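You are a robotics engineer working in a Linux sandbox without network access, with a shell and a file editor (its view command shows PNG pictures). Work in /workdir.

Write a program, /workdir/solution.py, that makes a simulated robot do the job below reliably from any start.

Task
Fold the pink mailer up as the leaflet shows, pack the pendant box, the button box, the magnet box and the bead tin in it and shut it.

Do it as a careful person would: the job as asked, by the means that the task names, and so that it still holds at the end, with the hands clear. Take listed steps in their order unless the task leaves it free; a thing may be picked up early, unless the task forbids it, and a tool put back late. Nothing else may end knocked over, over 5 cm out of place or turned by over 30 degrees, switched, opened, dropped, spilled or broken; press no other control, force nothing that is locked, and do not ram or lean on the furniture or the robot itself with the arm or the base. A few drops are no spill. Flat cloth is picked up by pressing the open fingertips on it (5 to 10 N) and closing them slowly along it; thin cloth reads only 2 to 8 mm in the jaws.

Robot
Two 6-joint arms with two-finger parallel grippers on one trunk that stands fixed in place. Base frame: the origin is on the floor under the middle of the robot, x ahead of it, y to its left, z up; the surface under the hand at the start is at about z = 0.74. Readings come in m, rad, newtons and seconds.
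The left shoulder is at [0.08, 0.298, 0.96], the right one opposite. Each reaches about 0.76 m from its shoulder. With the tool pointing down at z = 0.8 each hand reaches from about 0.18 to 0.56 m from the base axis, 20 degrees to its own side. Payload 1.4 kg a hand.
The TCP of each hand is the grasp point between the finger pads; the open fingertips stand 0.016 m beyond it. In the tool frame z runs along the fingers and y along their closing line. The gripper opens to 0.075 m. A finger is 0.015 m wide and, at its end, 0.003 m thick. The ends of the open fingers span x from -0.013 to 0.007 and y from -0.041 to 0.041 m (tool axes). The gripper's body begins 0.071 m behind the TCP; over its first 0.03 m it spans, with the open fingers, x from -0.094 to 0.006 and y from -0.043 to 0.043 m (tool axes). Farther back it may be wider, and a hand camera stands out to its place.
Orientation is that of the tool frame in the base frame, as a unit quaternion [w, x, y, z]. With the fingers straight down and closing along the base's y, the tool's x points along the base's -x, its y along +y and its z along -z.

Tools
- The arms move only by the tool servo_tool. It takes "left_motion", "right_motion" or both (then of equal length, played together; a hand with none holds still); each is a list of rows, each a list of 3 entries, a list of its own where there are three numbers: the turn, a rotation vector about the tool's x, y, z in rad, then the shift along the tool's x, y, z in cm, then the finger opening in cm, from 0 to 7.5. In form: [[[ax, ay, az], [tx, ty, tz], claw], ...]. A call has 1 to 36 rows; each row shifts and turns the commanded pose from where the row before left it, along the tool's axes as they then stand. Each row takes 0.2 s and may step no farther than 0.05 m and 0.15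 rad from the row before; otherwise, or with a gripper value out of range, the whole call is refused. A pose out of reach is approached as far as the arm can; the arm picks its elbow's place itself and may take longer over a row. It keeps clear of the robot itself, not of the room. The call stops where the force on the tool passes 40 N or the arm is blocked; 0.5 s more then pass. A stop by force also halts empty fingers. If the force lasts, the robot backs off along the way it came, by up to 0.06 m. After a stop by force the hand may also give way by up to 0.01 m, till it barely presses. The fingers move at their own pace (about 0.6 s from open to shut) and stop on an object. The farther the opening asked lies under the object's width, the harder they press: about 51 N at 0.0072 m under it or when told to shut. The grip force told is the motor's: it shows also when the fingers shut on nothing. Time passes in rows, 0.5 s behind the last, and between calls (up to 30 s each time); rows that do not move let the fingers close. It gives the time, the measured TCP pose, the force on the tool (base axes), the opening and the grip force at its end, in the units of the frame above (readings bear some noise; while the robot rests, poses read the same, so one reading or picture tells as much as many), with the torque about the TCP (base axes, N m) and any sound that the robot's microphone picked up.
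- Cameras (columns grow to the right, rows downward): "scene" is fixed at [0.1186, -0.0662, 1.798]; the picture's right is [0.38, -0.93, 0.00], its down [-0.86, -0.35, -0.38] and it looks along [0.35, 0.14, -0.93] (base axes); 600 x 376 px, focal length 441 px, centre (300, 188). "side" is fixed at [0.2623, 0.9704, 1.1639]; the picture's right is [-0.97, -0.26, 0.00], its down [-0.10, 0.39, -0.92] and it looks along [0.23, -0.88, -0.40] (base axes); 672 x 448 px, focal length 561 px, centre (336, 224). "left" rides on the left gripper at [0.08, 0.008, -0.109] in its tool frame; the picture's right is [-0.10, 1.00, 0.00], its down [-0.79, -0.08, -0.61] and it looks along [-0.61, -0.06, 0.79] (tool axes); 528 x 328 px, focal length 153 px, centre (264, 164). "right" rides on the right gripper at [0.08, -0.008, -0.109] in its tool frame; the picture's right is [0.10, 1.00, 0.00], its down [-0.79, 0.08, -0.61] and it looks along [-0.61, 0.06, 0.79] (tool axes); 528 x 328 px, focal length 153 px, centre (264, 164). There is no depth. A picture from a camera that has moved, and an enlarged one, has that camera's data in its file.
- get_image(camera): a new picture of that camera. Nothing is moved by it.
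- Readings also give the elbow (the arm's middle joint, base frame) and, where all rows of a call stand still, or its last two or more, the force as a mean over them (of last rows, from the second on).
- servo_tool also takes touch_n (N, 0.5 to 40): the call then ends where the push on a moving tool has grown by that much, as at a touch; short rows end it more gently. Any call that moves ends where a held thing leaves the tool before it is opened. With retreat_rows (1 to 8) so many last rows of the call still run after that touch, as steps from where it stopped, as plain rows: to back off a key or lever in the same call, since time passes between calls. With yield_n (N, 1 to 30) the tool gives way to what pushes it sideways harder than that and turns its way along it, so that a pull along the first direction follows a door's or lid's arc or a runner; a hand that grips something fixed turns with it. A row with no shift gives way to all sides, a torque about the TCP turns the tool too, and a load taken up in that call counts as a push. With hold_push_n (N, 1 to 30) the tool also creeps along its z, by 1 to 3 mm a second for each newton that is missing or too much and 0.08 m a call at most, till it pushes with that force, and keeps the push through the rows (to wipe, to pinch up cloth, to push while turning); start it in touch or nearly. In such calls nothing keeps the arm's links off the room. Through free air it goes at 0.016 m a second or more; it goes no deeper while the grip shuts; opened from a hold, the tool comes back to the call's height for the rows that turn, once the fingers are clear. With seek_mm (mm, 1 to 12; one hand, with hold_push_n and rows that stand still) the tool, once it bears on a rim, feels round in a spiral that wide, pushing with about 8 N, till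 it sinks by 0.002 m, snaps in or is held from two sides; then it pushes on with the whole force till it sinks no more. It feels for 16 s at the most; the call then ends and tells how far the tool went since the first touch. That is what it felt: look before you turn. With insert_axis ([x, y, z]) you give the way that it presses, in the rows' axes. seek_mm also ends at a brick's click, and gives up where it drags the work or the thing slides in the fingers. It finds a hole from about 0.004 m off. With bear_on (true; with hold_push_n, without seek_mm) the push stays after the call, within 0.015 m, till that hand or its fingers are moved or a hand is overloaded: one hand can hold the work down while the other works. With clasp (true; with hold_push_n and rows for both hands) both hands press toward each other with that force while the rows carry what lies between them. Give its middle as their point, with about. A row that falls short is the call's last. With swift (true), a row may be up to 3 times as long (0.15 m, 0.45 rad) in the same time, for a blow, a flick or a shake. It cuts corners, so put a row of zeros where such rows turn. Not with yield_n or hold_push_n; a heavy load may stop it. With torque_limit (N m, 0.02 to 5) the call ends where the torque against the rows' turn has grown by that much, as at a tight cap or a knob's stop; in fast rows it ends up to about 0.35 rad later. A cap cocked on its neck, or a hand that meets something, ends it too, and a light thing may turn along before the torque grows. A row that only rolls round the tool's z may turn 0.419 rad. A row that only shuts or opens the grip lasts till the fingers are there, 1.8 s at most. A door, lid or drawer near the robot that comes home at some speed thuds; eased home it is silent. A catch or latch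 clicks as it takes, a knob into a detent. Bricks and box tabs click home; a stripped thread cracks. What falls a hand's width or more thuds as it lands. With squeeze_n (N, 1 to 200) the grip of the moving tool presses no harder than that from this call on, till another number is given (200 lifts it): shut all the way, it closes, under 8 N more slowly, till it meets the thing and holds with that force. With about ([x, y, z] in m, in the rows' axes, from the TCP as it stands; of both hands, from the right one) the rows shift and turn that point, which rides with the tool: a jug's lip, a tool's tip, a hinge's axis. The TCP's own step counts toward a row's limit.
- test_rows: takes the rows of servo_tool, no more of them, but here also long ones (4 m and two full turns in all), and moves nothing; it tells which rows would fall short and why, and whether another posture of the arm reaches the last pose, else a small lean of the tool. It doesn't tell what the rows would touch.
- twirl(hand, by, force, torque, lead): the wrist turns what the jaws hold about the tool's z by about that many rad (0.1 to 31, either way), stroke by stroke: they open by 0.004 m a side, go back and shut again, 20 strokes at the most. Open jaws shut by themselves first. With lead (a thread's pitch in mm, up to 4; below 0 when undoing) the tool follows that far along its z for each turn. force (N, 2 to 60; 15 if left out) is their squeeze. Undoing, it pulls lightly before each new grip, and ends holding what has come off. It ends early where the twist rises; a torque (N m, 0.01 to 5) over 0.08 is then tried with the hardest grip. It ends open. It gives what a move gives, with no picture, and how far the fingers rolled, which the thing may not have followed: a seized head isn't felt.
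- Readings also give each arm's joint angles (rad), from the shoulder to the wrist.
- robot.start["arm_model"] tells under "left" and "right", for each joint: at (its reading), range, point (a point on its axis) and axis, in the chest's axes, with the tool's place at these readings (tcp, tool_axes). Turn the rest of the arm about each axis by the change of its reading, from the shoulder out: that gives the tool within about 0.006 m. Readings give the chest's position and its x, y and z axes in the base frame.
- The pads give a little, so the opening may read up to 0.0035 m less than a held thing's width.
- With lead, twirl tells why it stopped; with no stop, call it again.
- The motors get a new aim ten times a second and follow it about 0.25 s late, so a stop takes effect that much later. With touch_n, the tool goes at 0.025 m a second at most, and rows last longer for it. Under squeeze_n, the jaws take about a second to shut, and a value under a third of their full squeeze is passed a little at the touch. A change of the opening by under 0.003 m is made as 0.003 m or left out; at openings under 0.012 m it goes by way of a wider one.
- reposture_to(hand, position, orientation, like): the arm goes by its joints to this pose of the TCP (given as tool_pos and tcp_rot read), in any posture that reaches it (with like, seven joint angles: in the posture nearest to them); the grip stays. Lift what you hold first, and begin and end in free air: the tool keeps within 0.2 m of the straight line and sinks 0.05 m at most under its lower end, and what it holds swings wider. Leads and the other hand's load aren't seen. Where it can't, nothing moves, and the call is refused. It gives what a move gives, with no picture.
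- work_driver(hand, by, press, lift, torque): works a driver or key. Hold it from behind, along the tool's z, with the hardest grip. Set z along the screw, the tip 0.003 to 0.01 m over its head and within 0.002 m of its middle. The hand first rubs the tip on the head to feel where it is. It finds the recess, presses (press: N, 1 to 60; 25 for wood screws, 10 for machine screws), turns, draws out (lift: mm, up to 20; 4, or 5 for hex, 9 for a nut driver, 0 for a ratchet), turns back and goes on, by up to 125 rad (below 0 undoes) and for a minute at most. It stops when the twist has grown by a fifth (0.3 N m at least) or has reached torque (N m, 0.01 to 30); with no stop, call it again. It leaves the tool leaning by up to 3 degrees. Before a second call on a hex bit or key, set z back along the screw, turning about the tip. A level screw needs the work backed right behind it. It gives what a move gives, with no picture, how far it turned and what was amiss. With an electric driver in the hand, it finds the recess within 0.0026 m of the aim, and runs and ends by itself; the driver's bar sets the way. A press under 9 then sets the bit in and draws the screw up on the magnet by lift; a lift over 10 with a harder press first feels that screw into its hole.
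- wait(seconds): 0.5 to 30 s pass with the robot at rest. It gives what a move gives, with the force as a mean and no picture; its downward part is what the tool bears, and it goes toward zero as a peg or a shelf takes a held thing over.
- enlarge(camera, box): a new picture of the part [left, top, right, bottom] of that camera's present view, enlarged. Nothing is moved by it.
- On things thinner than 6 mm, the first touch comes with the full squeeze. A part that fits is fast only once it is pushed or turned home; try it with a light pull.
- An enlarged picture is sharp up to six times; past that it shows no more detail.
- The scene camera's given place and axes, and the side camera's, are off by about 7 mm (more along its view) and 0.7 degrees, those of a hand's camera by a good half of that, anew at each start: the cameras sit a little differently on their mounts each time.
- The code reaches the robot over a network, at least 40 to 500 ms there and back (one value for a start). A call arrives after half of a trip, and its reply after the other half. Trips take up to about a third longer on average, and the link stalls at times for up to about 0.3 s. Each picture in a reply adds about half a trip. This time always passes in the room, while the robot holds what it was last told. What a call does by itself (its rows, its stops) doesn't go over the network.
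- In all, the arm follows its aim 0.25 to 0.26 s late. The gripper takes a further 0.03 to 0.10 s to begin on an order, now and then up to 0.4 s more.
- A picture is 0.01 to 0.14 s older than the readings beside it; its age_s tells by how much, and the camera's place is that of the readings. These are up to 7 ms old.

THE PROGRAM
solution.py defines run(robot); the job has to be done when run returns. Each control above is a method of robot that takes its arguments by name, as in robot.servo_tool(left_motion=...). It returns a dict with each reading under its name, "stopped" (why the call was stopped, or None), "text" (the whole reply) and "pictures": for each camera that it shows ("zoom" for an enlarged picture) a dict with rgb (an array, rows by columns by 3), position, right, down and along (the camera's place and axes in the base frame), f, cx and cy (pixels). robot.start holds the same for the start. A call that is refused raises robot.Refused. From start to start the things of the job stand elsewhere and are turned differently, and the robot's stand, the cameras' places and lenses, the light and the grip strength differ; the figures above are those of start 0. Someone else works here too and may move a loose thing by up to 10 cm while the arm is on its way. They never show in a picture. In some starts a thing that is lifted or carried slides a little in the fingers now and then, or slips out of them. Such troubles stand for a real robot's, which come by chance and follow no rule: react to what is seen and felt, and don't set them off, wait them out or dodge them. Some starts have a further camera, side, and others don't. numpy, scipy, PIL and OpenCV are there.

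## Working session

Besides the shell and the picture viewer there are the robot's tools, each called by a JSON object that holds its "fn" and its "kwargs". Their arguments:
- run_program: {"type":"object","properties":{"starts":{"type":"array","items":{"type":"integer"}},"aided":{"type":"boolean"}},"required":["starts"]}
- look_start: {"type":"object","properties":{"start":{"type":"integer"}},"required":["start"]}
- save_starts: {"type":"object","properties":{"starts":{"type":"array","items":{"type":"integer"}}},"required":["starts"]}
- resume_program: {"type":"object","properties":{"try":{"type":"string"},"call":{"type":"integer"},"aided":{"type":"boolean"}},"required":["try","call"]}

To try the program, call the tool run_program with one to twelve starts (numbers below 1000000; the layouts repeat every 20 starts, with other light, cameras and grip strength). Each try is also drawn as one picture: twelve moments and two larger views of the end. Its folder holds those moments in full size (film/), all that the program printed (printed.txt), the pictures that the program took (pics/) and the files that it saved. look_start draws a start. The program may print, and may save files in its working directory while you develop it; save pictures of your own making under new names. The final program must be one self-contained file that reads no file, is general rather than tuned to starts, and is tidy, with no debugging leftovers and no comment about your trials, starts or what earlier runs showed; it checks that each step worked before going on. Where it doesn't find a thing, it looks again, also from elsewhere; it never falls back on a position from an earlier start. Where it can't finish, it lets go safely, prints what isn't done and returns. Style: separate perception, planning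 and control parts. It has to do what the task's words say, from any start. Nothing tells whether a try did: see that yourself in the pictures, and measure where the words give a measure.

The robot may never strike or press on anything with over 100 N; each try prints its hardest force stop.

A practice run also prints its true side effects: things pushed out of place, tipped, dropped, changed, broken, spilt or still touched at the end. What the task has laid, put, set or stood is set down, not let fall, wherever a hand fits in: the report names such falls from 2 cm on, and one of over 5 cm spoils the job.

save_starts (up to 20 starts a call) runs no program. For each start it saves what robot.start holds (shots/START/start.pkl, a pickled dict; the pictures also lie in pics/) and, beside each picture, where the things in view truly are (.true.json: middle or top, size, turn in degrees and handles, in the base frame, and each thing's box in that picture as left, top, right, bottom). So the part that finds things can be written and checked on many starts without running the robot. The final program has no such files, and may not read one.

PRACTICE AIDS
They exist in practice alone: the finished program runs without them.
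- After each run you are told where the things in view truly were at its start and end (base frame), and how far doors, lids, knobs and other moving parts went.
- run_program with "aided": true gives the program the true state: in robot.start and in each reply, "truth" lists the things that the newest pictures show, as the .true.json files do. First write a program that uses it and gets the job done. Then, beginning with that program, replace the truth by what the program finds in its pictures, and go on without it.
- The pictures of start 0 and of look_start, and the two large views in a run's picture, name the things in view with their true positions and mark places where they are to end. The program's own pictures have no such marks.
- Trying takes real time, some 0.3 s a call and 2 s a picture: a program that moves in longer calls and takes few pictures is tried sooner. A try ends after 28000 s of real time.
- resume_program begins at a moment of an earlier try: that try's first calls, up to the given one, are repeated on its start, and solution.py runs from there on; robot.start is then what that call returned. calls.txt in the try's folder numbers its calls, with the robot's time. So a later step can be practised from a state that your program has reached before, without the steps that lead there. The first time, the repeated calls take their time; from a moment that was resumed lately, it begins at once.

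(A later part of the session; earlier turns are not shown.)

```bash
cd /workdir && cat src/00_head.py src/10_geometry.py src/20_vision.py
```

```text
"""Fold the pink mailer, pack the four small things in it and shut it."""
import re
from collections import namedtuple

import cv2
import numpy as np
from scipy import linalg, ndimage, optimize
from scipy.spatial import ConvexHull
from scipy.spatial.transform import Rotation


# ----------------------------------------------------------------------------
# Geometry. Lengths are in mm and angles in degrees; only class Arms and class
# View deal in the robot's own units.
# ----------------------------------------------------------------------------

HANDS = ("left", "right")
SIDE = {"left": -1, "right": 1}  # the hand's side along the mailer's x
OTHER = {"left": "right", "right": "left"}
UP = np.array([0.0, 0.0, 1.0])
TABLE = 740.0

Pose = namedtuple("Pose", "p R w")  # TCP, tool axes (columns), finger opening


class Failure(Exception):
    """A step that could not be done."""


def vec(*values):
    return np.array(values, float)


def unit(v):
    return np.asarray(v, float) / np.linalg.norm(v)


def sin(a):
    return np.sin(np.radians(a))


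def cos(a):
    return np.cos(np.radians(a))


def tan(a):
    return np.tan(np.radians(a))


def wrap(a, period=360):
    return (a + period / 2) % period - period / 2


def turn(rotvec):
    return Rotation.from_rotvec(np.radians(rotvec)).as_matrix()


def turn_between(Ra, Rb):
    """The rotation vector, in the axes Ra, that takes Ra to Rb."""
    return np.degrees(Rotation.from_matrix(Ra.T @ Rb).as_rotvec())


def axes(z, x):
    """A frame with this z, and its x as near to the given one as may be."""
    z = unit(z)
    x = unit(x - z * (z @ x))
    return np.c_[x, np.cross(z, x), z]


def rigid(R=np.eye(3), p=(0, 0, 0)):
    T = np.eye(4)
    T[:3, :3], T[:3, 3] = R, p
    return T


def apply(T, points):
    return np.asarray(points, float) @ T[:3, :3].T + T[:3, 3]


def between(a, b, share):
    """The pose this share of the way from a to b."""
    return Pose(a.p + share * (b.p - a.p), a.R @ turn(share * turn_between(a.R, b.R)), b.w)


def shifted(pose, by, w=None):
    return Pose(pose.p + by, pose.R, pose.w if w is None else w)


def moved(T, pose):
    return Pose(apply(T, pose.p), T[:3, :3] @ pose.R, pose.w)


def nudge(values, pivot):
    """The transform that turns by values[3:] about the pivot and shifts by values[:3]."""
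    R = turn(values[3:])
    return rigid(R, pivot - R @ pivot + values[:3])


# ---- the arms

FINGERTIP = vec(2, 0, 16)  # in tool axes, fingers shut
PALM = vec(6, 0, -71)  # the edge of the gripper's body, between the fingers
WRIST = vec(44, 0, 166.3)  # from the wrist's centre to the TCP, in tool axes
TOOL_DOWN = np.diag([-1.0, 1.0, -1.0])
JOINT_LOW = vec(-147.8, -88, 2, -88, -88, -118)
JOINT_HIGH = vec(147.8, 118, 175, 88, 88, 118)
STIFFNESS = vec(180, 350, 240, 14, 16, 9.5) * 1000  # of the joints, N mm per rad


def shoulder(hand):
    return vec(60, -300 * SIDE[hand], 960)


def joints_for(hand, pose):
    """The joint angles of a pose, and how far (degrees) they are from a limit."""
    wrist = pose.p - pose.R @ WRIST - shoulder(hand)
    base = np.degrees(np.arctan2(wrist[1], wrist[0]))
    local = turn(-base * UP) @ pose.R @ TOOL_DOWN
    pitch, swing, roll = Rotation.from_matrix(local).as_euler("YXZ", degrees=True)
    out = np.hypot(wrist[0], wrist[1]) - 20 + 74 * sin(pitch)
    up = wrist[2] + 74 * cos(pitch)
    upper, fore, span = 264, np.hypot(245, 60), np.hypot(out, up)
    bend = np.degrees(np.arccos(np.clip((span**2 - upper**2 - fore**2) / (2 * upper * fore), -1, 1)))
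    lift = np.degrees(np.arctan2(out, up) - np.arctan2(fore * sin(bend), upper + fore * cos(bend)))
    elbow = bend + np.degrees(np.arctan2(60, 245))
    q = vec(base, lift, elbow, pitch - lift - elbow + 180, swing, roll)
    return q, min((q - JOINT_LOW).min(), (JOINT_HIGH - q).min(), (upper + fore - span) / 2)


def links(hand, q):
    """The frames of the six links, each with its origin on its joint's axis, and the tool's."""
    steps = ((shoulder(hand), q[0] * UP), ((20, 0, 0), (0, q[1], 0)), ((0, 0, 264), (0, q[2], 0)),
             ((-60, 0, 245), (0, q[3] - 180, 0)), ((0, 0, -74), (q[4], 0, 0)), ((0, 0, 0), q[5] * UP))
    frames, T = [], np.eye(4)
    for offset, rotation in steps:
        T = T @ rigid(turn(rotation), offset)
        frames.append(T)
    return frames + [T @ rigid(TOOL_DOWN, TOOL_DOWN @ WRIST)]


def jacobian(hand, q, point):
    """How a point of the tool shifts (mm) and the tool turns (rad) per rad of each joint."""
    spins = [T[:3, axis] for T, axis in zip(links(hand, q), (2, 1, 1, 1, 0, 2))]
    return np.array([np.r_[np.cross(spin, point - T[:3, 3]), spin] for T, spin in zip(links(hand, q), spins)]).T


def misreading(hand, q, errors):
    """From the tool's pose as read to the true one. errors: the shoulder's shift and the joints' offsets."""
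    return rigid(p=errors[:3]) @ links(hand, q + errors[3:])[-1] @ np.linalg.inv(links(hand, q)[-1])


def fingertip(pose, finger=0):
    """The tip of finger +1 or -1 (by the tool's y), or the middle between them."""
    return pose.p + pose.R @ (FINGERTIP + vec(0, finger * pose.w / 2, 0))


def within_joints(hand, pose, margin=4.0):
    """The pose, turned about its fingertip as far as the wrist's joints need."""
    q, low, high = joints_for(hand, pose)[0], JOINT_LOW + (0, 0, 0, margin, margin, margin), JOINT_HIGH - (0, 0, 0, margin, margin, margin)
    if ((low < q) & (q < high))[3:].all():
        return pose

    def reached(q):
        tool = links(hand, q)[-1]
        return Pose(tool[:3, 3], tool[:3, :3], pose.w)

    def misses(q):
        return np.r_[10 * (fingertip(reached(q)) - fingertip(pose)), turn_between(pose.R, reached(q).R)]

    return reached(optimize.least_squares(misses, np.clip(q, low + 0.1, high - 0.1), bounds=(low, high), xtol=1e-4).x)


def loaded(hand, pose, force, finger=0, point=None):
    """What to tell the soft arm, so that it stands at the pose while a fingertip, or a point of the tool, exerts the force."""
    q = joints_for(hand, pose)[0]
    give = jacobian(hand, q, fingertip(pose, finger) if point is None else pose.p + pose.R @ point)[:3].T @ force / STIFFNESS
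    free, told = links(hand, q)[-1], links(hand, q + np.degrees(give))[-1]
    return Pose(pose.p + told[:3, 3] - free[:3, 3], told[:3, :3], pose.w)


# ---- the mailer. Its frame: x along the front wall, y toward the lid, z up.

BOARD = 3.0
FRONT, RIM, SIDE_FOLD, EAR_FOLD, WING_FOLD = 51.5, 128.8, 83.2, 79.8, 72.0
TUCK_FOLD, TOP_FOLD, INNER_FOLD, INNER_EDGE = 228.0, 160.3, 167.1, 241.5
WALL = RIM - FRONT
HUB = vec(0, 47, 0)  # the flat blank needs the least room when it turns about this point

Panel = namedtuple("Panel", "parent fold outward outline")


def make_panels():
    """Each panel's parent, a point of its fold, the way it extends, and its outline when flat."""
    def mirrored(points, sx=1, sy=1):
        return np.array(points, float) * (sx, sy)

    def about_x(half):
        return np.r_[mirrored(half), mirrored(half, sx=-1)[::-1]]

    def about_y(half):
        return np.r_[mirrored(half), mirrored(half, sy=-1)[::-1]]

    ear = [(80, 55), (123, 55), (127, 59), (127, 110.5), (103, 125), (80, 127)]
    wing = [(72, 223.5), (140, 198.5), (140, 174.5), (127, 160), (116.5, 150), (98, 138.5), (82, 133), (72, 131.5)]
    tuck = [(67.5, TUCK_FOLD), (67.5, 281), (66, 289), (61.6, 295), (55, 299.5), (47.5, 301)]
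    panels = {
        "base": Panel(None, None, None, about_x([(SIDE_FOLD, -FRONT), (SIDE_FOLD, FRONT)])),
        "front": Panel("base", (0, -FRONT), (0, -1), about_x([(80.5, -FRONT), (80.5, -RIM)])),
        "back": Panel("base", (0, FRONT), (0, 1), about_x([(80.5, FRONT), (80.5, RIM)])),
        "lid": Panel("back", (0, RIM), (0, 1), about_x([(72.7, RIM), (72.7, TUCK_FOLD)])),
        "tuck": Panel("lid", (0, TUCK_FOLD), (0, 1), about_x(tuck)),
    }
    for hand, s in SIDE.items():
        for name, parent, fold, outline in (
                ("front ear", "front", EAR_FOLD, mirrored(ear, sy=-1)),
                ("back ear", "back", EAR_FOLD, ear),
                ("wing", "lid", WING_FOLD, wing),
                ("outer", "base", SIDE_FOLD, about_y([(SIDE_FOLD, 53), (TOP_FOLD, 53)])),
                ("top", hand + " outer", TOP_FOLD, about_y([(TOP_FOLD, 53), (INNER_FOLD, 49)])),
                ("inner", hand + " top", INNER_FOLD, about_y([(INNER_FOLD, 48.7), (INNER_EDGE, 46)]))):
            panels[f"{hand} {name}"] = Panel(parent, (s * fold, 0), (s, 0), mirrored(outline, sx=s))
    return panels


PANELS = make_panels()


class Mailer:
    """Where the mailer lies and how far each of its panels is folded."""

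    def __init__(self, origin, yaw, folds=None):
        self.origin, self.yaw = vec(*origin), float(yaw)
        self.folds = {name: 0.0 for name in PANELS if name != "base"}
        self.folds.update(folds or {})

    def copy(self):
        return Mailer(self.origin, self.yaw, self.folds)

    def folded(self, folds):
        return Mailer(self.origin, self.yaw, {**self.folds, **folds})

    def frame(self):
        return rigid(turn(self.yaw * UP), self.origin)

    def world(self, point):
        return apply(self.frame(), point)

    def direction(self, v):
        return turn(self.yaw * UP) @ np.asarray(v, float)

    def local(self, point):
        return (np.asarray(point, float) - self.origin) @ turn(self.yaw * UP)

    def corners(self):
        """The corners of each panel, in the world."""
        frames = self.panel_frames()
        return [apply(frames[name], np.pad(panel.outline, ((0, 0), (0, 1)))) for name, panel in PANELS.items()]

    def panel_frames(self):
        """For each panel, the transform from the flat blank's frame to the world."""
        frames = {"base": self.frame()}
        for name, (parent, fold, outward, _) in PANELS.items():
            if parent:
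                R = turn(vec(outward[1], -outward[0], 0) * self.folds[name])
                pivot = vec(*fold, BOARD / 2)
                frames[name] = frames[parent] @ rigid(R, pivot - R @ pivot)
        return frames

    def tool(self, tip, pointing, camera, w=0.0, finger=0, panel=None):
        """The pose with a fingertip at tip. All is given in the mailer's frame, or as on a panel of the flat blank."""
        R = axes(pointing, vec(*camera))
        pose = Pose(tip - R @ (FINGERTIP + vec(0, finger * w / 2, 0)), R, float(w))
        return moved(self.panel_frames()[panel] if panel else self.frame(), pose)


# ---- the things to pack, in the order of the task: length and width of each. They are all equally high.

ITEMS = {"pendant box": (64, 46), "button box": (58, 44), "magnet box": (50, 50), "bead tin": (48, 48)}
ITEM_HEIGHT, TIN_LABEL = 16.0, 41.0

Item = namedtuple("Item", "name xy yaw score")

# ----------------------------------------------------------------------------
# Perception
# ----------------------------------------------------------------------------

class View:
    """A picture with its camera. A hand's camera comes with the hand's pose as it was read."""

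    def __init__(self, picture, name="scene", pose=None):
        self.name, self.pose = name, pose
        self.rgb = np.asarray(picture["rgb"], np.float32)
        self.f, self.centre = picture["f"], vec(picture["cx"], picture["cy"])
        self.given = rigid(np.c_[picture["right"], picture["down"], picture["along"]], 1000 * vec(*picture["position"]))
        self.camera = self.given
        self.joints = joints_for(name, pose)[0] if pose else None
        self.hidden = np.zeros(self.rgb.shape[:2], np.uint8)
        smooth = cv2.GaussianBlur(self.rgb, (0, 0), 0.8)
        red, green, blue = np.moveaxis(smooth, -1, 0)
        self.pink = (red + blue - 2 * green) / (red + green + blue + 60)
        self.colour = np.log(smooth + 20)

    def placed(self, errors, play=np.zeros(6)):
        """The camera's true pose, from the known errors and what this picture alone is off by."""
        if self.pose is None:
            return nudge(errors[self.name] + play, self.given[:3, 3]) @ self.given
        mounted = self.given @ nudge(errors[self.name + " mount"], 0 * UP)
        return nudge(play, self.pose.p) @ misreading(self.name, self.joints, errors[self.name]) @ mounted

    def project(self, points, camera=None):
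        camera = self.camera if camera is None else camera
        seen = (np.asarray(points, float) - camera[:3, 3]) @ camera[:3, :3]
        return self.centre + self.f * seen[..., :2] / np.maximum(seen[..., 2:], 1.0)

    def rays(self, pixels):
        flat = (np.asarray(pixels, float) - self.centre) / self.f
        return np.concatenate([flat, np.ones_like(flat[..., :1])], -1) @ self.camera[:3, :3].T

    def on_plane(self, pixels, z):
        rays = self.rays(pixels)
        return self.camera[:3, 3] + rays * ((z - self.camera[2, 3]) / rays[..., 2:])

    def sample(self, image, pixels, order=1, outside=0.0):
        """Pixel (i, j) covers the columns i to i + 1 and the rows j to j + 1."""
        return ndimage.map_coordinates(image, [pixels[..., 1] - 0.5, pixels[..., 0] - 0.5], order=order, cval=outside)

    def silhouette(self, solids, margin):
        """Marks what these convex solids cover, widened by a margin in mm."""
        mask = np.zeros_like(self.hidden)
        for corners in solids:
            depth = (corners - self.camera[:3, 3]) @ self.camera[:3, 2]
            if (depth > 15).sum() > 2:
                hull = cv2.convexHull(np.clip(self.project(corners[depth > 15]), -5000, 5000).astype(np.int32))
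                cv2.fillConvexPoly(mask, hull, 1)
                if margin:
                    cv2.polylines(mask, [hull], True, 1, int(np.clip(2 * margin * self.f / depth[depth > 15].mean(), 1, 60)))
        return mask


def gripper_solids(hand, w):
    """Convex pieces of a gripper, in tool axes."""
    def block(*spans):
        return np.array(np.meshgrid(*spans), float).reshape(3, -1).T

    blade = ([(7, 0, 16), (-3, 0, 16), (7, 3, 16), (-3, 3, 16), (7, 0, -9), (-23, 0, -9), (7, 7, -9), (-23, 5, -9)],
             [(7, 0, -9), (-23, 0, -9), (7, 7, -9), (-23, 5, -9), (7, 0, -46), (-62, 0, -46), (7, 22, -46), (-62, 14, -46)],
             [(7, 0, -46), (-62, 0, -46), (7, 22, -46), (-62, 14, -46), (7, 0, -71), (7, 30, -71), (-92, 0, -58), (-92, 18, -71)])
    solids = [np.array(piece, float) * (1, f, 1) + (0, f * w / 2, 0) for f in (1, -1) for piece in blade]
    stalk = -8 * SIDE[hand]
    return solids + [block((-90, 6), (-45, 45), (-88, -71)), block((-73, -15), (-29, 29), (-135, -88)),
                     block((-20, 85), (stalk - 6, stalk + 6), (-134, -120)), block((70, 106), (stalk - 14, stalk + 14), (-135, -105))]


def arm_solids(hand, pose):
    """Convex pieces of a whole arm, in the world."""
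    def rod(a, b, radius):
        ring = np.array([(cos(t), sin(t), 0) for t in range(0, 360, 45)]) @ axes(vec(*b) - a, vec(3, 5, 8)).T * radius * 1.08
        return np.r_[ring + a, ring + b]

    frames = links(hand, joints_for(hand, pose)[0])
    rods = ((1, (0, 0, 0), (0, 0, 264), 34), (1, (0, -48, 264), (0, 48, 264), 34), (2, (0, 0, 0), (-60, 0, 55), 33),
            (2, (-60, 0, 45), (-60, 0, 245), 28), (3, (0, -35, 0), (0, 35, 0), 30), (3, (25, 0, -20), (25, 0, -55), 28),
            (3, (38, 0, -74), (92, 0, -74), 29), (4, (0, 0, 28), (0, 0, -36), 30))
    return ([apply(frames[link], rod(a, b, radius)) for link, a, b, radius in rods]
            + [apply(rigid(pose.R, pose.p), piece) for piece in gripper_solids(hand, pose.w)])


class Slab:
    """A panel as a convex solid, with points along the outlines of its two faces."""

    def __init__(self, name):
        outline = PANELS[name].outline
        folds = [p for n, p in PANELS.items() if p.parent and name in (n, p.parent)]
        planes, pink, points, tangents = [(0, 0, 1, -BOARD), (0, 0, -1, 0)], [True, True], [], []
        for a, b in zip(outline, np.roll(outline, -1, 0)):
            along = unit(b - a)
            out = vec(along[1], -along[0])
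            out *= np.sign(out @ (a - outline.mean(0)))
            planes.append((*out, 0, -out @ a))
            pink.append(any(abs(out @ p.outward) > 0.999 and abs((a - p.fold) @ p.outward) < 1 for p in folds))
            count = int(np.linalg.norm(b - a) / 5)
            for share in (np.arange(count) + 0.5) / max(count, 1):
                x, y = a + share * (b - a)
                if not (name == "front" and abs(x) < 13 and y < -RIM + 1 or name.endswith("inner") and abs(y) < 11):
                    points += [(x, y, 0), (x, y, BOARD)]
                    tangents += [(*along, 0)] * 2
        self.planes, self.pink = np.array(planes, float), np.array(pink)
        self.points, self.tangents = np.reshape(points, (-1, 3)), np.reshape(tangents, (-1, 3))


SLABS = {name: Slab(name) for name in PANELS}


def cast(frames, origin, rays):
    """For each ray, the depth at which it meets the mailer and whether it meets a pink face there."""
    depth, pink = np.full(len(rays), np.inf), np.zeros(len(rays), bool)
    for name, slab in SLABS.items():
        R, p = frames[name][:3, :3], frames[name][:3, 3]
        rate = rays @ (R @ slab.planes[:, :3].T)
        rate[np.abs(rate) < 1e-9] = 1e-9
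        crossing = -(slab.planes[:, :3] @ (R.T @ (origin - p)) + slab.planes[:, 3]) / rate
        entering = np.where(rate < 0, crossing, -np.inf)
        enter = entering.max(1)
        hit = (enter < np.where(rate > 0, crossing, np.inf).min(1)) & (enter > 0) & (enter < depth)
        depth[hit], pink[hit] = enter[hit], slab.pink[entering.argmax(1)[hit]]
    return depth, pink


OUTLINE_OWNER = np.array([name for name, slab in SLABS.items() for _ in slab.points])


def outline_points(frames, ahead=0.0):
    return np.concatenate([apply(frames[name], slab.points + ahead * slab.tangents) for name, slab in SLABS.items()])


def pink_borders(view, box):
    """The outline points at which the view should show pink ending: index, pixel, way out of the pink, pixels per mm."""
    frames = box.panel_frames()
    points = outline_points(frames)
    pixels = view.project(points)
    tangents = view.project(outline_points(frames, 1.0)) - pixels
    length = np.linalg.norm(tangents, axis=1)
    depth = (points - view.camera[:3, 3]) @ view.camera[:3, 2]
    index = np.flatnonzero((depth > 25) & (length * depth / view.f > 0.25) & (view.sample(view.hidden, pixels, 0, 1) == 0))
    pixels, depth = pixels[index], depth[index]
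    normals = tangents[index, ::-1] * (1, -1) / length[index, None]
    wide = np.maximum(1.5, 2.6 * view.f / depth)[:, None]
    sides = [cast(frames, view.camera[:3, 3], view.rays(pixels + step * normals)) for step in (-wide, -1.5, -0.3, 0.3, 1.5, wide)]
    far, pink = np.array([side[0] for side in sides]), np.array([side[1] for side in sides])
    slit = pink[0] & pink[5] & (np.abs(far[0] - depth) < 10) & (np.abs(far[5] - depth) < 10)
    keep = (np.minimum(far[2], far[3]) > depth - 6) & (pink[1] == pink[2]) & (pink[3] == pink[4]) & (pink[2] != pink[3]) & ~slit
    return index[keep], pixels[keep], (normals * np.where(pink[2], 1, -1)[:, None])[keep], view.f / depth[keep]


def find_steps(view, pixels, normals, reach):
    """Along each normal, within reach (pixels), the offset of the best fall from pink, and its strength."""
    offsets = np.arange(-int(reach.max()) - 2, int(reach.max()) + 3)
    line = pixels[:, None] + offsets[:, None] * normals[:, None]
    across = normals[:, None, ::-1] * (1, -1)
    profile = sum(view.sample(view.pink, line + k * across) for k in (-1.5, 0, 1.5)) / 3
    fall = profile[:, :-2] - profile[:, 2:]
    fall[view.sample(view.hidden, line[:, 1:-1], 0, 1) > 0] = 0
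    merit = np.minimum(fall, 0.08 + fall / 10) * np.exp(-(offsets[1:-1] / reach[:, None]) ** 2)
    merit[:, [0, -1]] = -1
    merit[:, 1:-1][(fall[:, 1:-1] < fall[:, :-2]) | (fall[:, 1:-1] < fall[:, 2:])] = -1
    rows, best = np.arange(len(pixels)), np.clip(merit.argmax(1), 1, fall.shape[1] - 2)
    before, peak, after = (fall[rows, best + k] for k in (-1, 0, 1))
    fine = np.clip((after - before) / np.maximum(2 * (2 * peak - before - after), 1e-6), -0.5, 0.5)
    found = offsets[1:-1][best] + fine
    return found, np.where(np.abs(found) <= reach, np.clip((peak - 0.012) / 0.03, 0, 1), 0)


class Fit:
    """Fits the mailer, and if asked the robot's errors, to the borders of the pink in some views.

    spread names the mailer's unknowns ("x", "y", "yaw" or a panel) with the standard deviations of their first
    guesses. With doubt, the covariance of the errors that LEARNED lists, these are fitted too."""

    LEARNED = [("scene", k) for k in range(6)] + [(hand, k) for hand in HANDS for k in range(9)]
    PLAY = vec(1.2, 1.2, 1.0, 0.2, 0.2, 0.2)  # of a hand's camera, from picture to picture

    def __init__(self, box, views, errors, spread, doubt=None):
        self.start, self.views, self.known = box.copy(), views, errors
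        spread = {**spread, **{(i, k): self.PLAY[k] for i, view in enumerate(views) if view.pose for k in range(6)}}
        self.names, self.prior = list(spread), np.diag(vec(*spread.values()) ** -2.0)
        if doubt is not None:
            self.names, self.prior = self.LEARNED + self.names, linalg.block_diag(np.linalg.inv(doubt), self.prior)
        self.values = np.zeros(len(self.names))

    def state(self, values):
        """The mailer, the errors, and each view's play."""
        box, errors = self.start.copy(), {name: known.copy() for name, known in self.known.items()}
        errors.update({i: np.zeros(6) for i in range(len(self.views))})
        for name, value in zip(self.names, values):
            if isinstance(name, tuple):
                errors[name[0]][name[1]] += value
            elif name in box.folds:
                box.folds[name] += value
            elif name == "yaw":
                box.yaw += value
            else:
                box.origin["xyz".index(name)] += value
        return box, errors

    def measure(self, reach):
        """Looks for each border within reach (mm). Gives their outline indices, misses (pixels),
        tolerances, strengths, and how the misses change with the unknowns."""
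        self.box, self.errors = self.state(self.values)
        points = outline_points(self.box.panel_frames())
        others = [self.state(self.values + 0.1 * e) for e in np.eye(len(self.names))]
        shifts = {k: outline_points(box.panel_frames()) for k, (box, _) in enumerate(others) if isinstance(self.names[k], str)}
        found = [(np.zeros(0, int), *np.zeros((3, 0)), np.zeros((0, len(self.names))))]
        for i, view in enumerate(self.views):
            view.camera = view.placed(self.errors, self.errors[i])
            index, pixels, normals, scale = pink_borders(view, self.box)
            if len(index):
                offsets, strength = find_steps(view, pixels, normals, np.clip(reach * scale, 2.5, 80))
                slopes = np.zeros((len(index), len(self.names)))
                for k, (name, (_, errors)) in enumerate(zip(self.names, others)):
                    if k in shifts:
                        slopes[:, k] = ((view.project(shifts[k][index]) - pixels) * normals).sum(1) / 0.1
                    elif name[0] in (i, view.name):
                        slopes[:, k] = ((view.project(points[index], view.placed(errors, errors[i])) - pixels) * normals).sum(1) / 0.1
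                found.append((index, -offsets, np.hypot(0.5, max(reach / 3, 0.8) * scale), strength, slopes))
        return [np.concatenate(part) for part in zip(*found)]

    def refine(self, reaches=(14, 10, 6, 4, 2.5, 2.5)):
        for reach in reaches:
            _, miss, noise, strength, slopes = self.measure(reach)
            step = np.zeros(len(self.names))
            for _ in range(5):
                trust = strength / (1 + ((miss + slopes @ step) / noise) ** 2) ** 2 / (2 * noise) ** 2
                normal = slopes.T @ (slopes * trust[:, None]) + self.prior
                step = -np.linalg.solve(normal, slopes.T @ (trust * miss) + self.prior @ self.values)
            self.values = self.values + step
        self.covariance = np.linalg.inv(normal)
        self.deviation = dict(zip(self.names, np.sqrt(np.diag(self.covariance))))
        index, miss, noise, strength, _ = self.measure(2.5)
        good = strength * np.exp(-(miss / noise / 1.8) ** 2)
        self.agreement = {name: (good[OUTLINE_OWNER[index] == name].sum(), (OUTLINE_OWNER[index] == name).sum()) for name in PANELS}
        return self

    def score(self, names=PANELS):
        """The share of these panels' expected borders that were found."""
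        good, count = np.reshape([self.agreement[name] for name in names], (-1, 2)).sum(0)
        return good / (count + 5)


def finger_outline(w):
    """Points along the open fingers' outline as their own camera sees it, and the outline's direction there."""
    corners = np.array([(6.7, 19.25, -42), (6.7, 6.3, -11), (6.7, 2.2, 14), (6.7, 0, 14), (-7.7, 0, 14), (-26.1, 0, -11), (-39.2, 0, -32)])
    sides = ((0, np.linspace(0.1, 0.85, 8)), (1, np.linspace(0.2, 0.85, 5)), (2, [0.5, 0.6]),
             (4, np.linspace(0.15, 0.9, 6)), (5, np.linspace(0.2, 0.9, 4)))
    points = np.array([corners[k] + t * (corners[k + 1] - corners[k]) for k, shares in sides for t in shares]) + (0, w / 2, 0)
    along = np.array([unit(corners[k + 1] - corners[k]) for k, shares in sides for _ in shares])
    return np.r_[points, points * (1, -1, 1)], np.r_[along, along * (-1, 1, -1)]


def fit_mount(views):
    """How a hand's camera sits off its given place, from where it shows the open fingers."""
    view, mount = views[0], np.zeros(6)
    light = cv2.GaussianBlur(np.mean([v.rgb.max(2) for v in views], 0), (0, 0), 0.6)
    points, along = finger_outline(view.pose.w)
    in_tool = np.linalg.inv(rigid(view.pose.R, view.pose.p)) @ view.given

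    def seen(values, ahead=0):
        return view.project(points + ahead * along, in_tool @ nudge(values, 0 * UP))

    for reach in (10, 6, 3, 2.5):
        normals = np.array([unit(t[::-1] * (-1, 1)) for t in seen(mount, 1) - seen(mount)])
        offsets = np.arange(-reach, reach + 0.01, 0.25)
        profile = view.sample(light, seen(mount)[:, None] + offsets[:, None] * normals[:, None])
        rise = profile[:, 4:] - profile[:, :-4]
        found = seen(mount) + offsets[2:-2][rise.argmax(1), None] * normals
        strength = np.clip((rise.max(1) - 6) / 12, 0, 1)
        mount = optimize.least_squares(lambda m: np.r_[((seen(m) - found) * normals).sum(1) * strength / 0.5, m / (2, 2, 5, 0.3, 0.3, 0.3)],
                                       mount, loss="soft_l1").x
    return mount


class Plan:
    """The table as seen from straight above, in cells of some mm: rows along x, columns along y."""

    def __init__(self, cell, low=(-50, -700), high=(950, 750)):
        self.cell, self.low = cell, vec(*low)
        self.places = np.stack(np.meshgrid(*[np.arange(a, b, cell) for a, b in zip(low, high)], indexing="ij"), -1) + cell / 2

    def cells(self, points):
        return tuple(np.moveaxis(((points - self.low) / self.cell).astype(int), -1, 0))

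    def draw(self, view, image, z=TABLE):
        """A picture's values in each cell, and whether the view shows the cell."""
        pixels = view.project(np.concatenate([self.places, np.full_like(self.places[..., :1], z)], -1))
        layers = [view.sample(layer, pixels) for layer in np.moveaxis(np.atleast_3d(image), -1, 0)]
        return np.squeeze(np.stack(layers, -1)), view.sample(view.hidden, pixels, 0, 1) == 0


def search_blank(view):
    """Where the flat blank's shape best matches the pink in a view of the whole table."""
    plan, best, half = Plan(5.0), (-np.inf, None), 70
    pink, shown = plan.draw(view, view.pink)
    votes = (np.clip((pink - np.median(pink[shown]) - 0.05) / 0.025, -1, 1) * shown).astype(np.float32)
    votes = np.pad(votes, half)
    for yaw in range(-180, 180, 3):
        shape = np.zeros((2 * half + 1, 2 * half + 1), np.float32)
        for panel in PANELS.values():
            cells = panel.outline @ turn(yaw * UP)[:2, :2].T / plan.cell + half
            cv2.fillPoly(shape, [np.round(cells[:, ::-1] * 8).astype(np.int32)], 1, shift=3)
        match = cv2.matchTemplate(votes, shape, cv2.TM_CCORR)
        if match.max() > best[0]:
            best = match.max(), Mailer((*plan.places[np.unravel_index(match.argmax(), match.shape)], TABLE), yaw)
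    return best[1]
```

```bash
cd /workdir && cat src/25_table.py src/30_eyes.py src/40_arms.py src/50_moves.py
```

```text
class TableMap(Plan):
    """What a view of the scene camera tells about the table round the mailer."""

    def __init__(self, view, box):
        super().__init__(4.0)
        self.x, self.y = np.moveaxis(self.places, -1, 0)
        colour, self.shown = self.draw(view, view.colour)
        mailer = self.draw(view, view.silhouette(box.corners(), 8))[0] > 0
        self.taken = ndimage.binary_opening((self.unlike_wood(colour, self.shown & ~mailer, box) > 1) & self.shown & ~mailer)
        blobs, count = ndimage.label(ndimage.binary_fill_holes(self.taken) & self.shown & ~mailer)
        areas = np.bincount(blobs.ravel()) * self.cell**2
        self.spots = [spot for k in range(1, count + 1) if 700 < areas[k] < 9000 for spot in self.middles(blobs == k)]
        fixed = self.taken & (areas[blobs] >= 9000) & (np.abs(self.y) < 200)
        self.front = np.max(self.x[fixed & (self.x < box.origin[0])], initial=100)
        self.back = np.min(self.x[fixed & (self.x > box.origin[0])], initial=900)

    def unlike_wood(self, colour, shown, box):
        """Over 1 where a cell's colour is not the table's, which is fitted outward from the mailer. Shade counts little."""
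        x, y = (self.x - box.origin[0] - 40) / 400, (self.y - box.origin[1]) / 400
        terms = np.stack([np.ones_like(x), x, y, x * x, x * y, y * y], -1)
        wood = np.median(colour[shown & (np.abs(x) < 0.35) & (np.abs(y) < 1.1)], 0)
        for reach in (0.4, 0.5, 0.7, 1, 1, 1):
            light = (colour - wood).mean(-1)
            tint = np.linalg.norm(colour - wood - light[..., None], axis=-1)
            unlike = np.linalg.norm([tint / 0.09, np.maximum(light, 0) / 0.25, np.minimum(light, 0) / 0.7], axis=0)
            bare = shown & (unlike < 0.8) & (light > -0.25) & (np.abs(x) < reach) & (np.abs(y) < 1.4)
            wood = terms @ np.linalg.lstsq(terms[bare], colour[bare], rcond=None)[0]
        return unlike

    def middles(self, blob):
        """The middle of each thing in a blob."""
        depth = ndimage.distance_transform_edt(blob) * self.cell
        while depth.max() > 11:
            spot = self.places[np.unravel_index(depth.argmax(), depth.shape)]
            depth[np.linalg.norm(self.places - spot, axis=-1) < 42] = 0
            yield spot


def top_outline(name):
    """Points round an item's top, or the round tin's label, and the way outward at each."""
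    if name == "bead tin":
        outward = np.array([(cos(t), sin(t)) for t in np.arange(32) * 360 / 32])
        return outward * TIN_LABEL / 2, outward
    sides = vec((1, 0), (0, 1), (-1, 0), (0, -1))
    points = [(out + share * out[::-1]) * ITEMS[name] / 2 for out in sides for share in np.linspace(-0.8, 0.8, 8)]
    return np.array(points), np.repeat(sides, 8, 0)


def colour_gap(a, b):
    """How far two colours differ, with a change of brightness at half weight."""
    return np.linalg.norm(a - b - (a - b).mean(-1, keepdims=True) / 2, axis=-1)


def fit_item(view, name, near, reach, z=TABLE + ITEM_HEIGHT):
    """Where within reach of near the item's top fits best: a step all round its outline, and one hue inside."""
    half = reach + 50
    plan = Plan(0.5, near - half, near + half)
    colour, shown = plan.draw(view, view.colour, z)
    points, outward = top_outline(name)
    best = Item(name, near, 0.0, 0.0)
    for span, step, swing, gap in ((reach, 2.0, np.arange(-90, 90, 5), 2.5), (3, 0.5, np.arange(-6, 6.1, 1.5), 1.5)):
        shifts = np.arange(-span, span + 0.1, step)
        centres = best.xy + np.stack(np.meshgrid(shifts, shifts), -1).reshape(-1, 2)
        found = []
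        for yaw in [0.0] if name == "bead tin" else best.yaw + swing:
            rings = np.array([points - gap * outward, points + gap * outward]) @ turn(yaw * UP)[:2, :2].T
            cells = plan.cells(centres[:, None] + rings[:, None])
            (inside, outside), weight = colour[cells], shown[cells].all(0)
            own = (inside * weight[..., None]).sum(1, keepdims=True) / np.maximum(weight.sum(1), 1)[:, None, None]
            contrast = 2 * colour_gap(inside, outside) - colour_gap(inside, own)
            scores = (np.tanh(contrast / 0.2) * weight).sum(1) / (0.7 * weight.sum(1) + 0.3 * len(points))
            found.append(Item(name, centres[scores.argmax()], yaw, scores.max()))
        best = max(found, key=lambda item: item.score)
    return best


class Eyes:
    """Takes the pictures, learns the errors of the cameras and the arms, and follows the mailer."""

    def __init__(self, arms):
        self.arms, self.errors = arms, arms.errors
        start = arms.robot.start["pictures"]
        self.errors["scene"] = np.zeros(6)
        self.doubt = np.diag(vec(5, 5, 8, 0.5, 0.5, 0.5, *[7, 7, 4, 0.6, 1, 1, 1.8, 1.8, 2] * 2) ** 2)
        self.whole = {"scene": View(start["scene"])}
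        for hand in HANDS:
            self.whole[hand] = View(start[hand], hand, arms.as_read(hand))
            self.errors[hand + " mount"] = fit_mount([self.whole[hand]])

    def prepare(self, picture, name):
        """A view with its camera set right and the arms hidden."""
        view = View(picture, name, self.arms.as_read(name) if name in HANDS else None)
        view.camera = view.placed(self.errors)
        for hand in HANDS:
            solids = arm_solids(hand, self.arms.pose(hand))
            view.hidden |= view.silhouette(solids[8:16], 3) if hand == name else view.silhouette(solids, 10)
        return view

    def take(self, name):
        return self.prepare(self.arms.call("get_image", camera=name)["pictures"][name], name)

    def close_up(self, points, margin=30, name="scene"):
        """An enlarged view of these points."""
        whole = self.whole[name]
        height, width = whole.hidden.shape
        camera = whole.placed(self.errors)
        if name in HANDS:
            now = self.arms.pose(name)
            camera = rigid(now.R, now.p) @ np.linalg.inv(rigid(whole.pose.R, whole.pose.p)) @ whole.given
        pixels = whole.project(np.concatenate([points + margin * vec(x, y, 0) for x in (-1, 1) for y in (-1, 1)]), camera)
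        low = np.clip(pixels.min(0), 0, (width - 20, height - 20))
        high = np.clip(pixels.max(0), low + 20, (width, height))
        return self.prepare(self.arms.call("enlarge", camera=name, box=np.r_[low, high].astype(int).tolist())["pictures"]["zoom"], name)

    def views(self, box, hands=HANDS):
        return [self.close_up(outline_points(box.panel_frames()))] + [self.take(hand) for hand in hands]

    def find_flat(self, box=None):
        """The flat blank, or None. Each sight of it also tells more about the errors."""
        for guess in (box, None) if box else (None,):
            guess = guess or search_blank(self.take("scene"))
            views = self.views(guess)
            fit = Fit(guess, views, self.errors, {"x": 25, "y": 25, "yaw": 5}, self.doubt).refine((30, 20, 14, 10, 6, 4, 2.5, 2.5))
            seen(self, fit)
            if fit.score() > 0.5:
                self.errors.update({name: fit.errors[name] for name in ("scene",) + HANDS})
                self.doubt = fit.covariance[:len(self.doubt), :len(self.doubt)]
                return fit.box
        return None

    def follow(self, box, spread):
        views = self.views(box)
        fit = Fit(box, views, self.errors, {"x": 10, "y": 10, "yaw": 3, **spread}).refine((20, 14, 10, 6, 4, 2.5, 2.5))
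        seen(self, fit)
        return fit.box

    def identify(self, names, near, reach=20, camera="scene", z=TABLE + ITEM_HEIGHT):
        """Which of these items lies within reach of a place, or None."""
        view = self.close_up(vec(*near, z)[None], reach + 50, camera)
        fits = [fit_item(view, name, near, reach, z) for name in names]
        seen_item(self, view, fits)
        best = max(fits, key=lambda item: item.score)
        return best if best.score > (0.8 if camera == "scene" else 0.65) else None

    def scan_table(self, box, wanted):
        """A map of the table, and the items found on it. wanted: their names, each with the place to look at first."""
        view = self.take("scene")
        table, items = TableMap(view, box), {}
        for spot in sorted(table.spots, key=lambda spot: min(np.linalg.norm(spot - place) for place in wanted.values())):
            near = view.on_plane(view.project(vec(*spot, TABLE)), TABLE + ITEM_HEIGHT)[:2]
            item = table.front < near[0] < 830 and self.identify(ITEMS, near, 16)
            if item and (item.name not in items or item.score > items[item.name].score):
                items[item.name] = item
            if all(name in items and items[name].score > 0.95 for name in wanted):
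                break
        return table, items


# ----------------------------------------------------------------------------
# Control
# ----------------------------------------------------------------------------

ROW_TIME, ROW_SHIFT, ROW_TURN, CALL_ROWS = 0.2, 48.0, 8.3, 36
ITEM_SQUEEZE, FULL_SQUEEZE = 25, 200


def as_rows(way):
    return [[np.radians(turn_between(a.R, b.R)).tolist(), (a.R.T @ (b.p - a.p) / 10).tolist(), float(np.clip(b.w / 10, 0, 7.5))]
            for a, b in zip(way, way[1:])]


class Arms:
    """Moves the hands through poses. These are true poses, as far as the arms' errors are known."""

    def __init__(self, robot):
        self.robot, self.reading, self.heard = robot, robot.start, ""
        self.errors = {hand: np.zeros(9) for hand in HANDS}
        self.told = {hand: self.as_read(hand) for hand in HANDS}

    def call(self, name, **arguments):
        reply = getattr(self.robot, name)(**arguments)
        if "left_tool_pos" in reply:
            self.reading = reply
        self.heard += " ".join(re.findall(r"heard: .*", reply["text"]))
        return reply

    def as_read(self, hand):
        w, x, y, z = self.reading[hand + "_tcp_rot"]
        return Pose(1000 * vec(*self.reading[hand + "_tool_pos"]), Rotation.from_quat([x, y, z, w]).as_matrix(),
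                    1000 * self.reading[hand + "_grip_width"])

    def to_true(self, hand, pose):
        return moved(misreading(hand, joints_for(hand, pose)[0], self.errors[hand]), pose)

    def to_told(self, hand, pose):
        errors = self.errors[hand]
        q = joints_for(hand, shifted(pose, -errors[:3]))[0] - errors[3:]
        return within_joints(hand, moved(np.linalg.inv(misreading(hand, q, errors)), pose))

    def pose(self, hand):
        return self.to_true(hand, self.as_read(hand))

    def aim(self, hand):
        return self.to_true(hand, self.told[hand])

    def tip(self, hand, finger=0):
        return fingertip(self.pose(hand), finger)

    def force(self, hand):
        return vec(*self.reading[hand + "_contact_force"])

    def lag(self, hand):
        """From where the fingertip is to where it was told to be."""
        return fingertip(self.aim(hand)) - self.tip(hand)

    def wait(self, seconds):
        self.call("wait", seconds=seconds)

    def move(self, ways, speed=200.0, spin=40.0, carrying=False, may_stop=False, **options):
        """Takes each hand through its list of poses, in step. Gives the reason of a stop, which fails unless it may stop.

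        The robot stops when a thing leaves the fingers. Unless they are carrying it, the move then goes on."""
        count = max(map(len, ways.values()))
        ahead = [{hand: self.to_told(hand, way[min(i, len(way) - 1)]) for hand, way in ways.items()} for i in range(count)]
        for _ in range(30):
            rows = [{hand: self.told[hand] for hand in ways}]
            for goal in ahead:
                legs = {hand: (rows[-1][hand], goal[hand]) for hand in ways}
                count = max(max(np.linalg.norm(b.p - a.p) / min(speed * ROW_TIME, ROW_SHIFT),
                                np.linalg.norm(turn_between(a.R, b.R)) / min(spin * ROW_TIME, ROW_TURN)) for a, b in legs.values())
                count = max(1, int(np.ceil(count - 1e-3)))
                rows += [{hand: between(a, b, (k + 1) / count) for hand, (a, b) in legs.items()} for k in range(count)]
            stopped, last = self.play(rows[:CALL_ROWS + 1], options)
            ahead = rows[last + (not stopped):]
            if not ahead or stopped and (carrying or "left the tool" not in stopped):
                break
        if stopped and not may_stop:
            raise Failure("a move was stopped: " + stopped)
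        return stopped

    def play(self, rows, options):
        """One call. Gives the reason of a stop, and the last row that was begun."""
        ways = {hand: [row[hand] for row in rows] for hand in rows[0]}
        reply = self.call("servo_tool", **{hand + "_motion": as_rows(way) for hand, way in ways.items()}, **options)
        short = re.search(r"hand out of reach.*", reply["text"])
        stopped = reply["stopped"] or (short and short.group(0))
        row = re.search(r"row (\d+)", stopped or "")
        last = min(int(row.group(1)), len(rows) - 1) if row else len(rows) - 1
        for hand, way in ways.items():
            a, b, now = way[last - 1], way[last], self.as_read(hand)
            step = b.p - a.p
            if "now the measured one" in (stopped or "") or hand + " hand out of reach" in reply["text"]:
                self.told[hand] = now._replace(w=b.w)
            elif stopped and step @ step > 1e-6:
                self.told[hand] = b._replace(p=a.p + step * ((now.p - a.p) @ step) / (step @ step))
            else:
                self.told[hand] = b
        return stopped, last

    def can_go(self, hand, *poses):
        """Whether the arm would get through these poses, by the robot's own test."""
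        way = [self.told[hand]] + [self.to_told(hand, pose) for pose in poses]
        way = way[:1] + [between(a, b, share) for a, b in zip(way, way[1:]) for share in (0.25, 0.5, 0.75, 1)]
        return "fall short" not in self.call("test_rows", **{hand + "_motion": as_rows(way)})["text"]

    def go(self, hand, *poses, **options):
        return self.move({hand: list(poses)}, **options)

    def shift(self, hand, by, w=None, **options):
        return self.go(hand, shifted(self.aim(hand), by, w), **options)

    def settle(self, hand, pose, finger=0, rounds=2, limit=12.0, **options):
        """Adds to the command what the arm gives under its load, so that the fingertip gets to the pose."""
        for _ in range(rounds):
            miss = fingertip(pose, finger) - self.tip(hand, finger)
            if np.linalg.norm(miss) < 1.5:
                break
            self.shift(hand, miss * min(1.0, limit / np.linalg.norm(miss)), speed=60, **options)


class Moves:
    """The moves that several steps share. Places and directions are given in the mailer's frame."""

    def __init__(self, robot):
        self.arms = Arms(robot)
        self.eyes = Eyes(self.arms)
        self.box = self.table = self.clear = None
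        self.items, self.doubts = {}, []

    def exerting(self, hand, pose, force, finger=0):
        return loaded(hand, pose, self.box.direction(force), finger)

    def rest(self, *hands):
        self.arms.move({hand: [at_rest(self.box, hand)] for hand in hands or HANDS})

    def look(self, **spread):
        self.box = self.eyes.follow(self.box, {name.replace("_", " "): value for name, value in spread.items()})

    def pin(self, hand, x, y, lean, forward=0, force=(0, 0, -24), above=80):
        """Presses the card to the table with shut fingers."""
        pose = pinning(self.box, hand, x, y, lean, forward)
        self.arms.go(hand, shifted(pose, above * UP), shifted(pose, 12 * UP))
        self.arms.go(hand, pose, self.exerting(hand, pose, force), speed=60)
        say(self, "pin", hand)

    def grip(self, hand, pose, w=44.0, depth=50.0):
        """Comes in along the open fingers and shuts them."""
        self.arms.go(hand, shifted(backed(pose, depth + 5, w), 40 * UP), backed(pose, depth, w), backed(pose, 0, w))
        self.arms.go(hand, pose, squeeze_n=FULL_SQUEEZE)
        say(self, "gripped", hand)

    def let_go(self, hand, w=36.0, depth=45.0):
        pose = self.arms.pose(hand)
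        self.arms.go(hand, backed(pose, 0, w))
        self.arms.go(hand, backed(pose, depth, w), shifted(backed(pose, depth + 5, w), 45 * UP))

    def lift_off(self, *hands, height=110):
        poses = {hand: self.arms.pose(hand)._replace(w=self.arms.aim(hand).w) for hand in hands}
        self.arms.move({hand: [shifted(pose, 3 * UP), shifted(pose, height * UP)] for hand, pose in poses.items()})

    def slide(self, goal, press=6.0):
        """Drags the flat blank to a new place with a fingertip of each hand."""
        arms, start = self.arms, self.box
        steps = 2 + int(max(abs(wrap(goal.yaw - start.yaw)) / 12, np.linalg.norm(goal.origin - start.origin) / 45))
        stages = slide_stages(start, goal, steps)
        spots = {hand: finger_spot(hand, stages, self.table.front) for hand in HANDS}
        ways = {hand: [Pose(stage.world(spots[hand]), axes((0.1, 0.33 * s, -1), (-1, 0, 0)), 0.0) for stage in stages]
                for hand, s in SIDE.items()}
        ways = {hand: [shifted(pose, -pose.R @ FINGERTIP) for pose in way] for hand, way in ways.items()}
        arms.move({hand: [shifted(way[0], 100 * UP), shifted(way[0], 12 * UP)] for hand, way in ways.items()})
        arms.move({hand: [loaded(hand, way[0], -press / 2 * UP)] for hand, way in ways.items()}, speed=50)
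        say(self, "slide down", *HANDS)
        bias = {hand: -1.5 * UP for hand in HANDS}
        for k in list(range(1, steps)) + [steps - 1] * 2:
            misses = {hand: (fingertip(way[k]) - arms.tip(hand)) * (1, 1, 0) for hand, way in ways.items()}
            if k == steps - 1 and max(map(np.linalg.norm, misses.values())) < 4:
                break
            poses = {}
            for hand, way in ways.items():
                bias[hand] = bias[hand] + np.clip((arms.force(hand)[2] - press - 2) / 3.5, -2, 2) * UP
                poses[hand] = [loaded(hand, shifted(way[k], bias[hand] + 2 * UP), press * (0.7 * unit(way[k].p - way[k - 1].p) - UP))]
            arms.move(poses, speed=100)
            for hand, way in ways.items():
                bias[hand] = bias[hand] + np.clip(0.7 * (fingertip(way[k]) - arms.tip(hand)), -10, 10) * (1, 1, 0)
            self.box = stages[k]
            say(self, "slid", *HANDS)
        self.box = stages[-1]
        self.lift_off(*HANDS)
```

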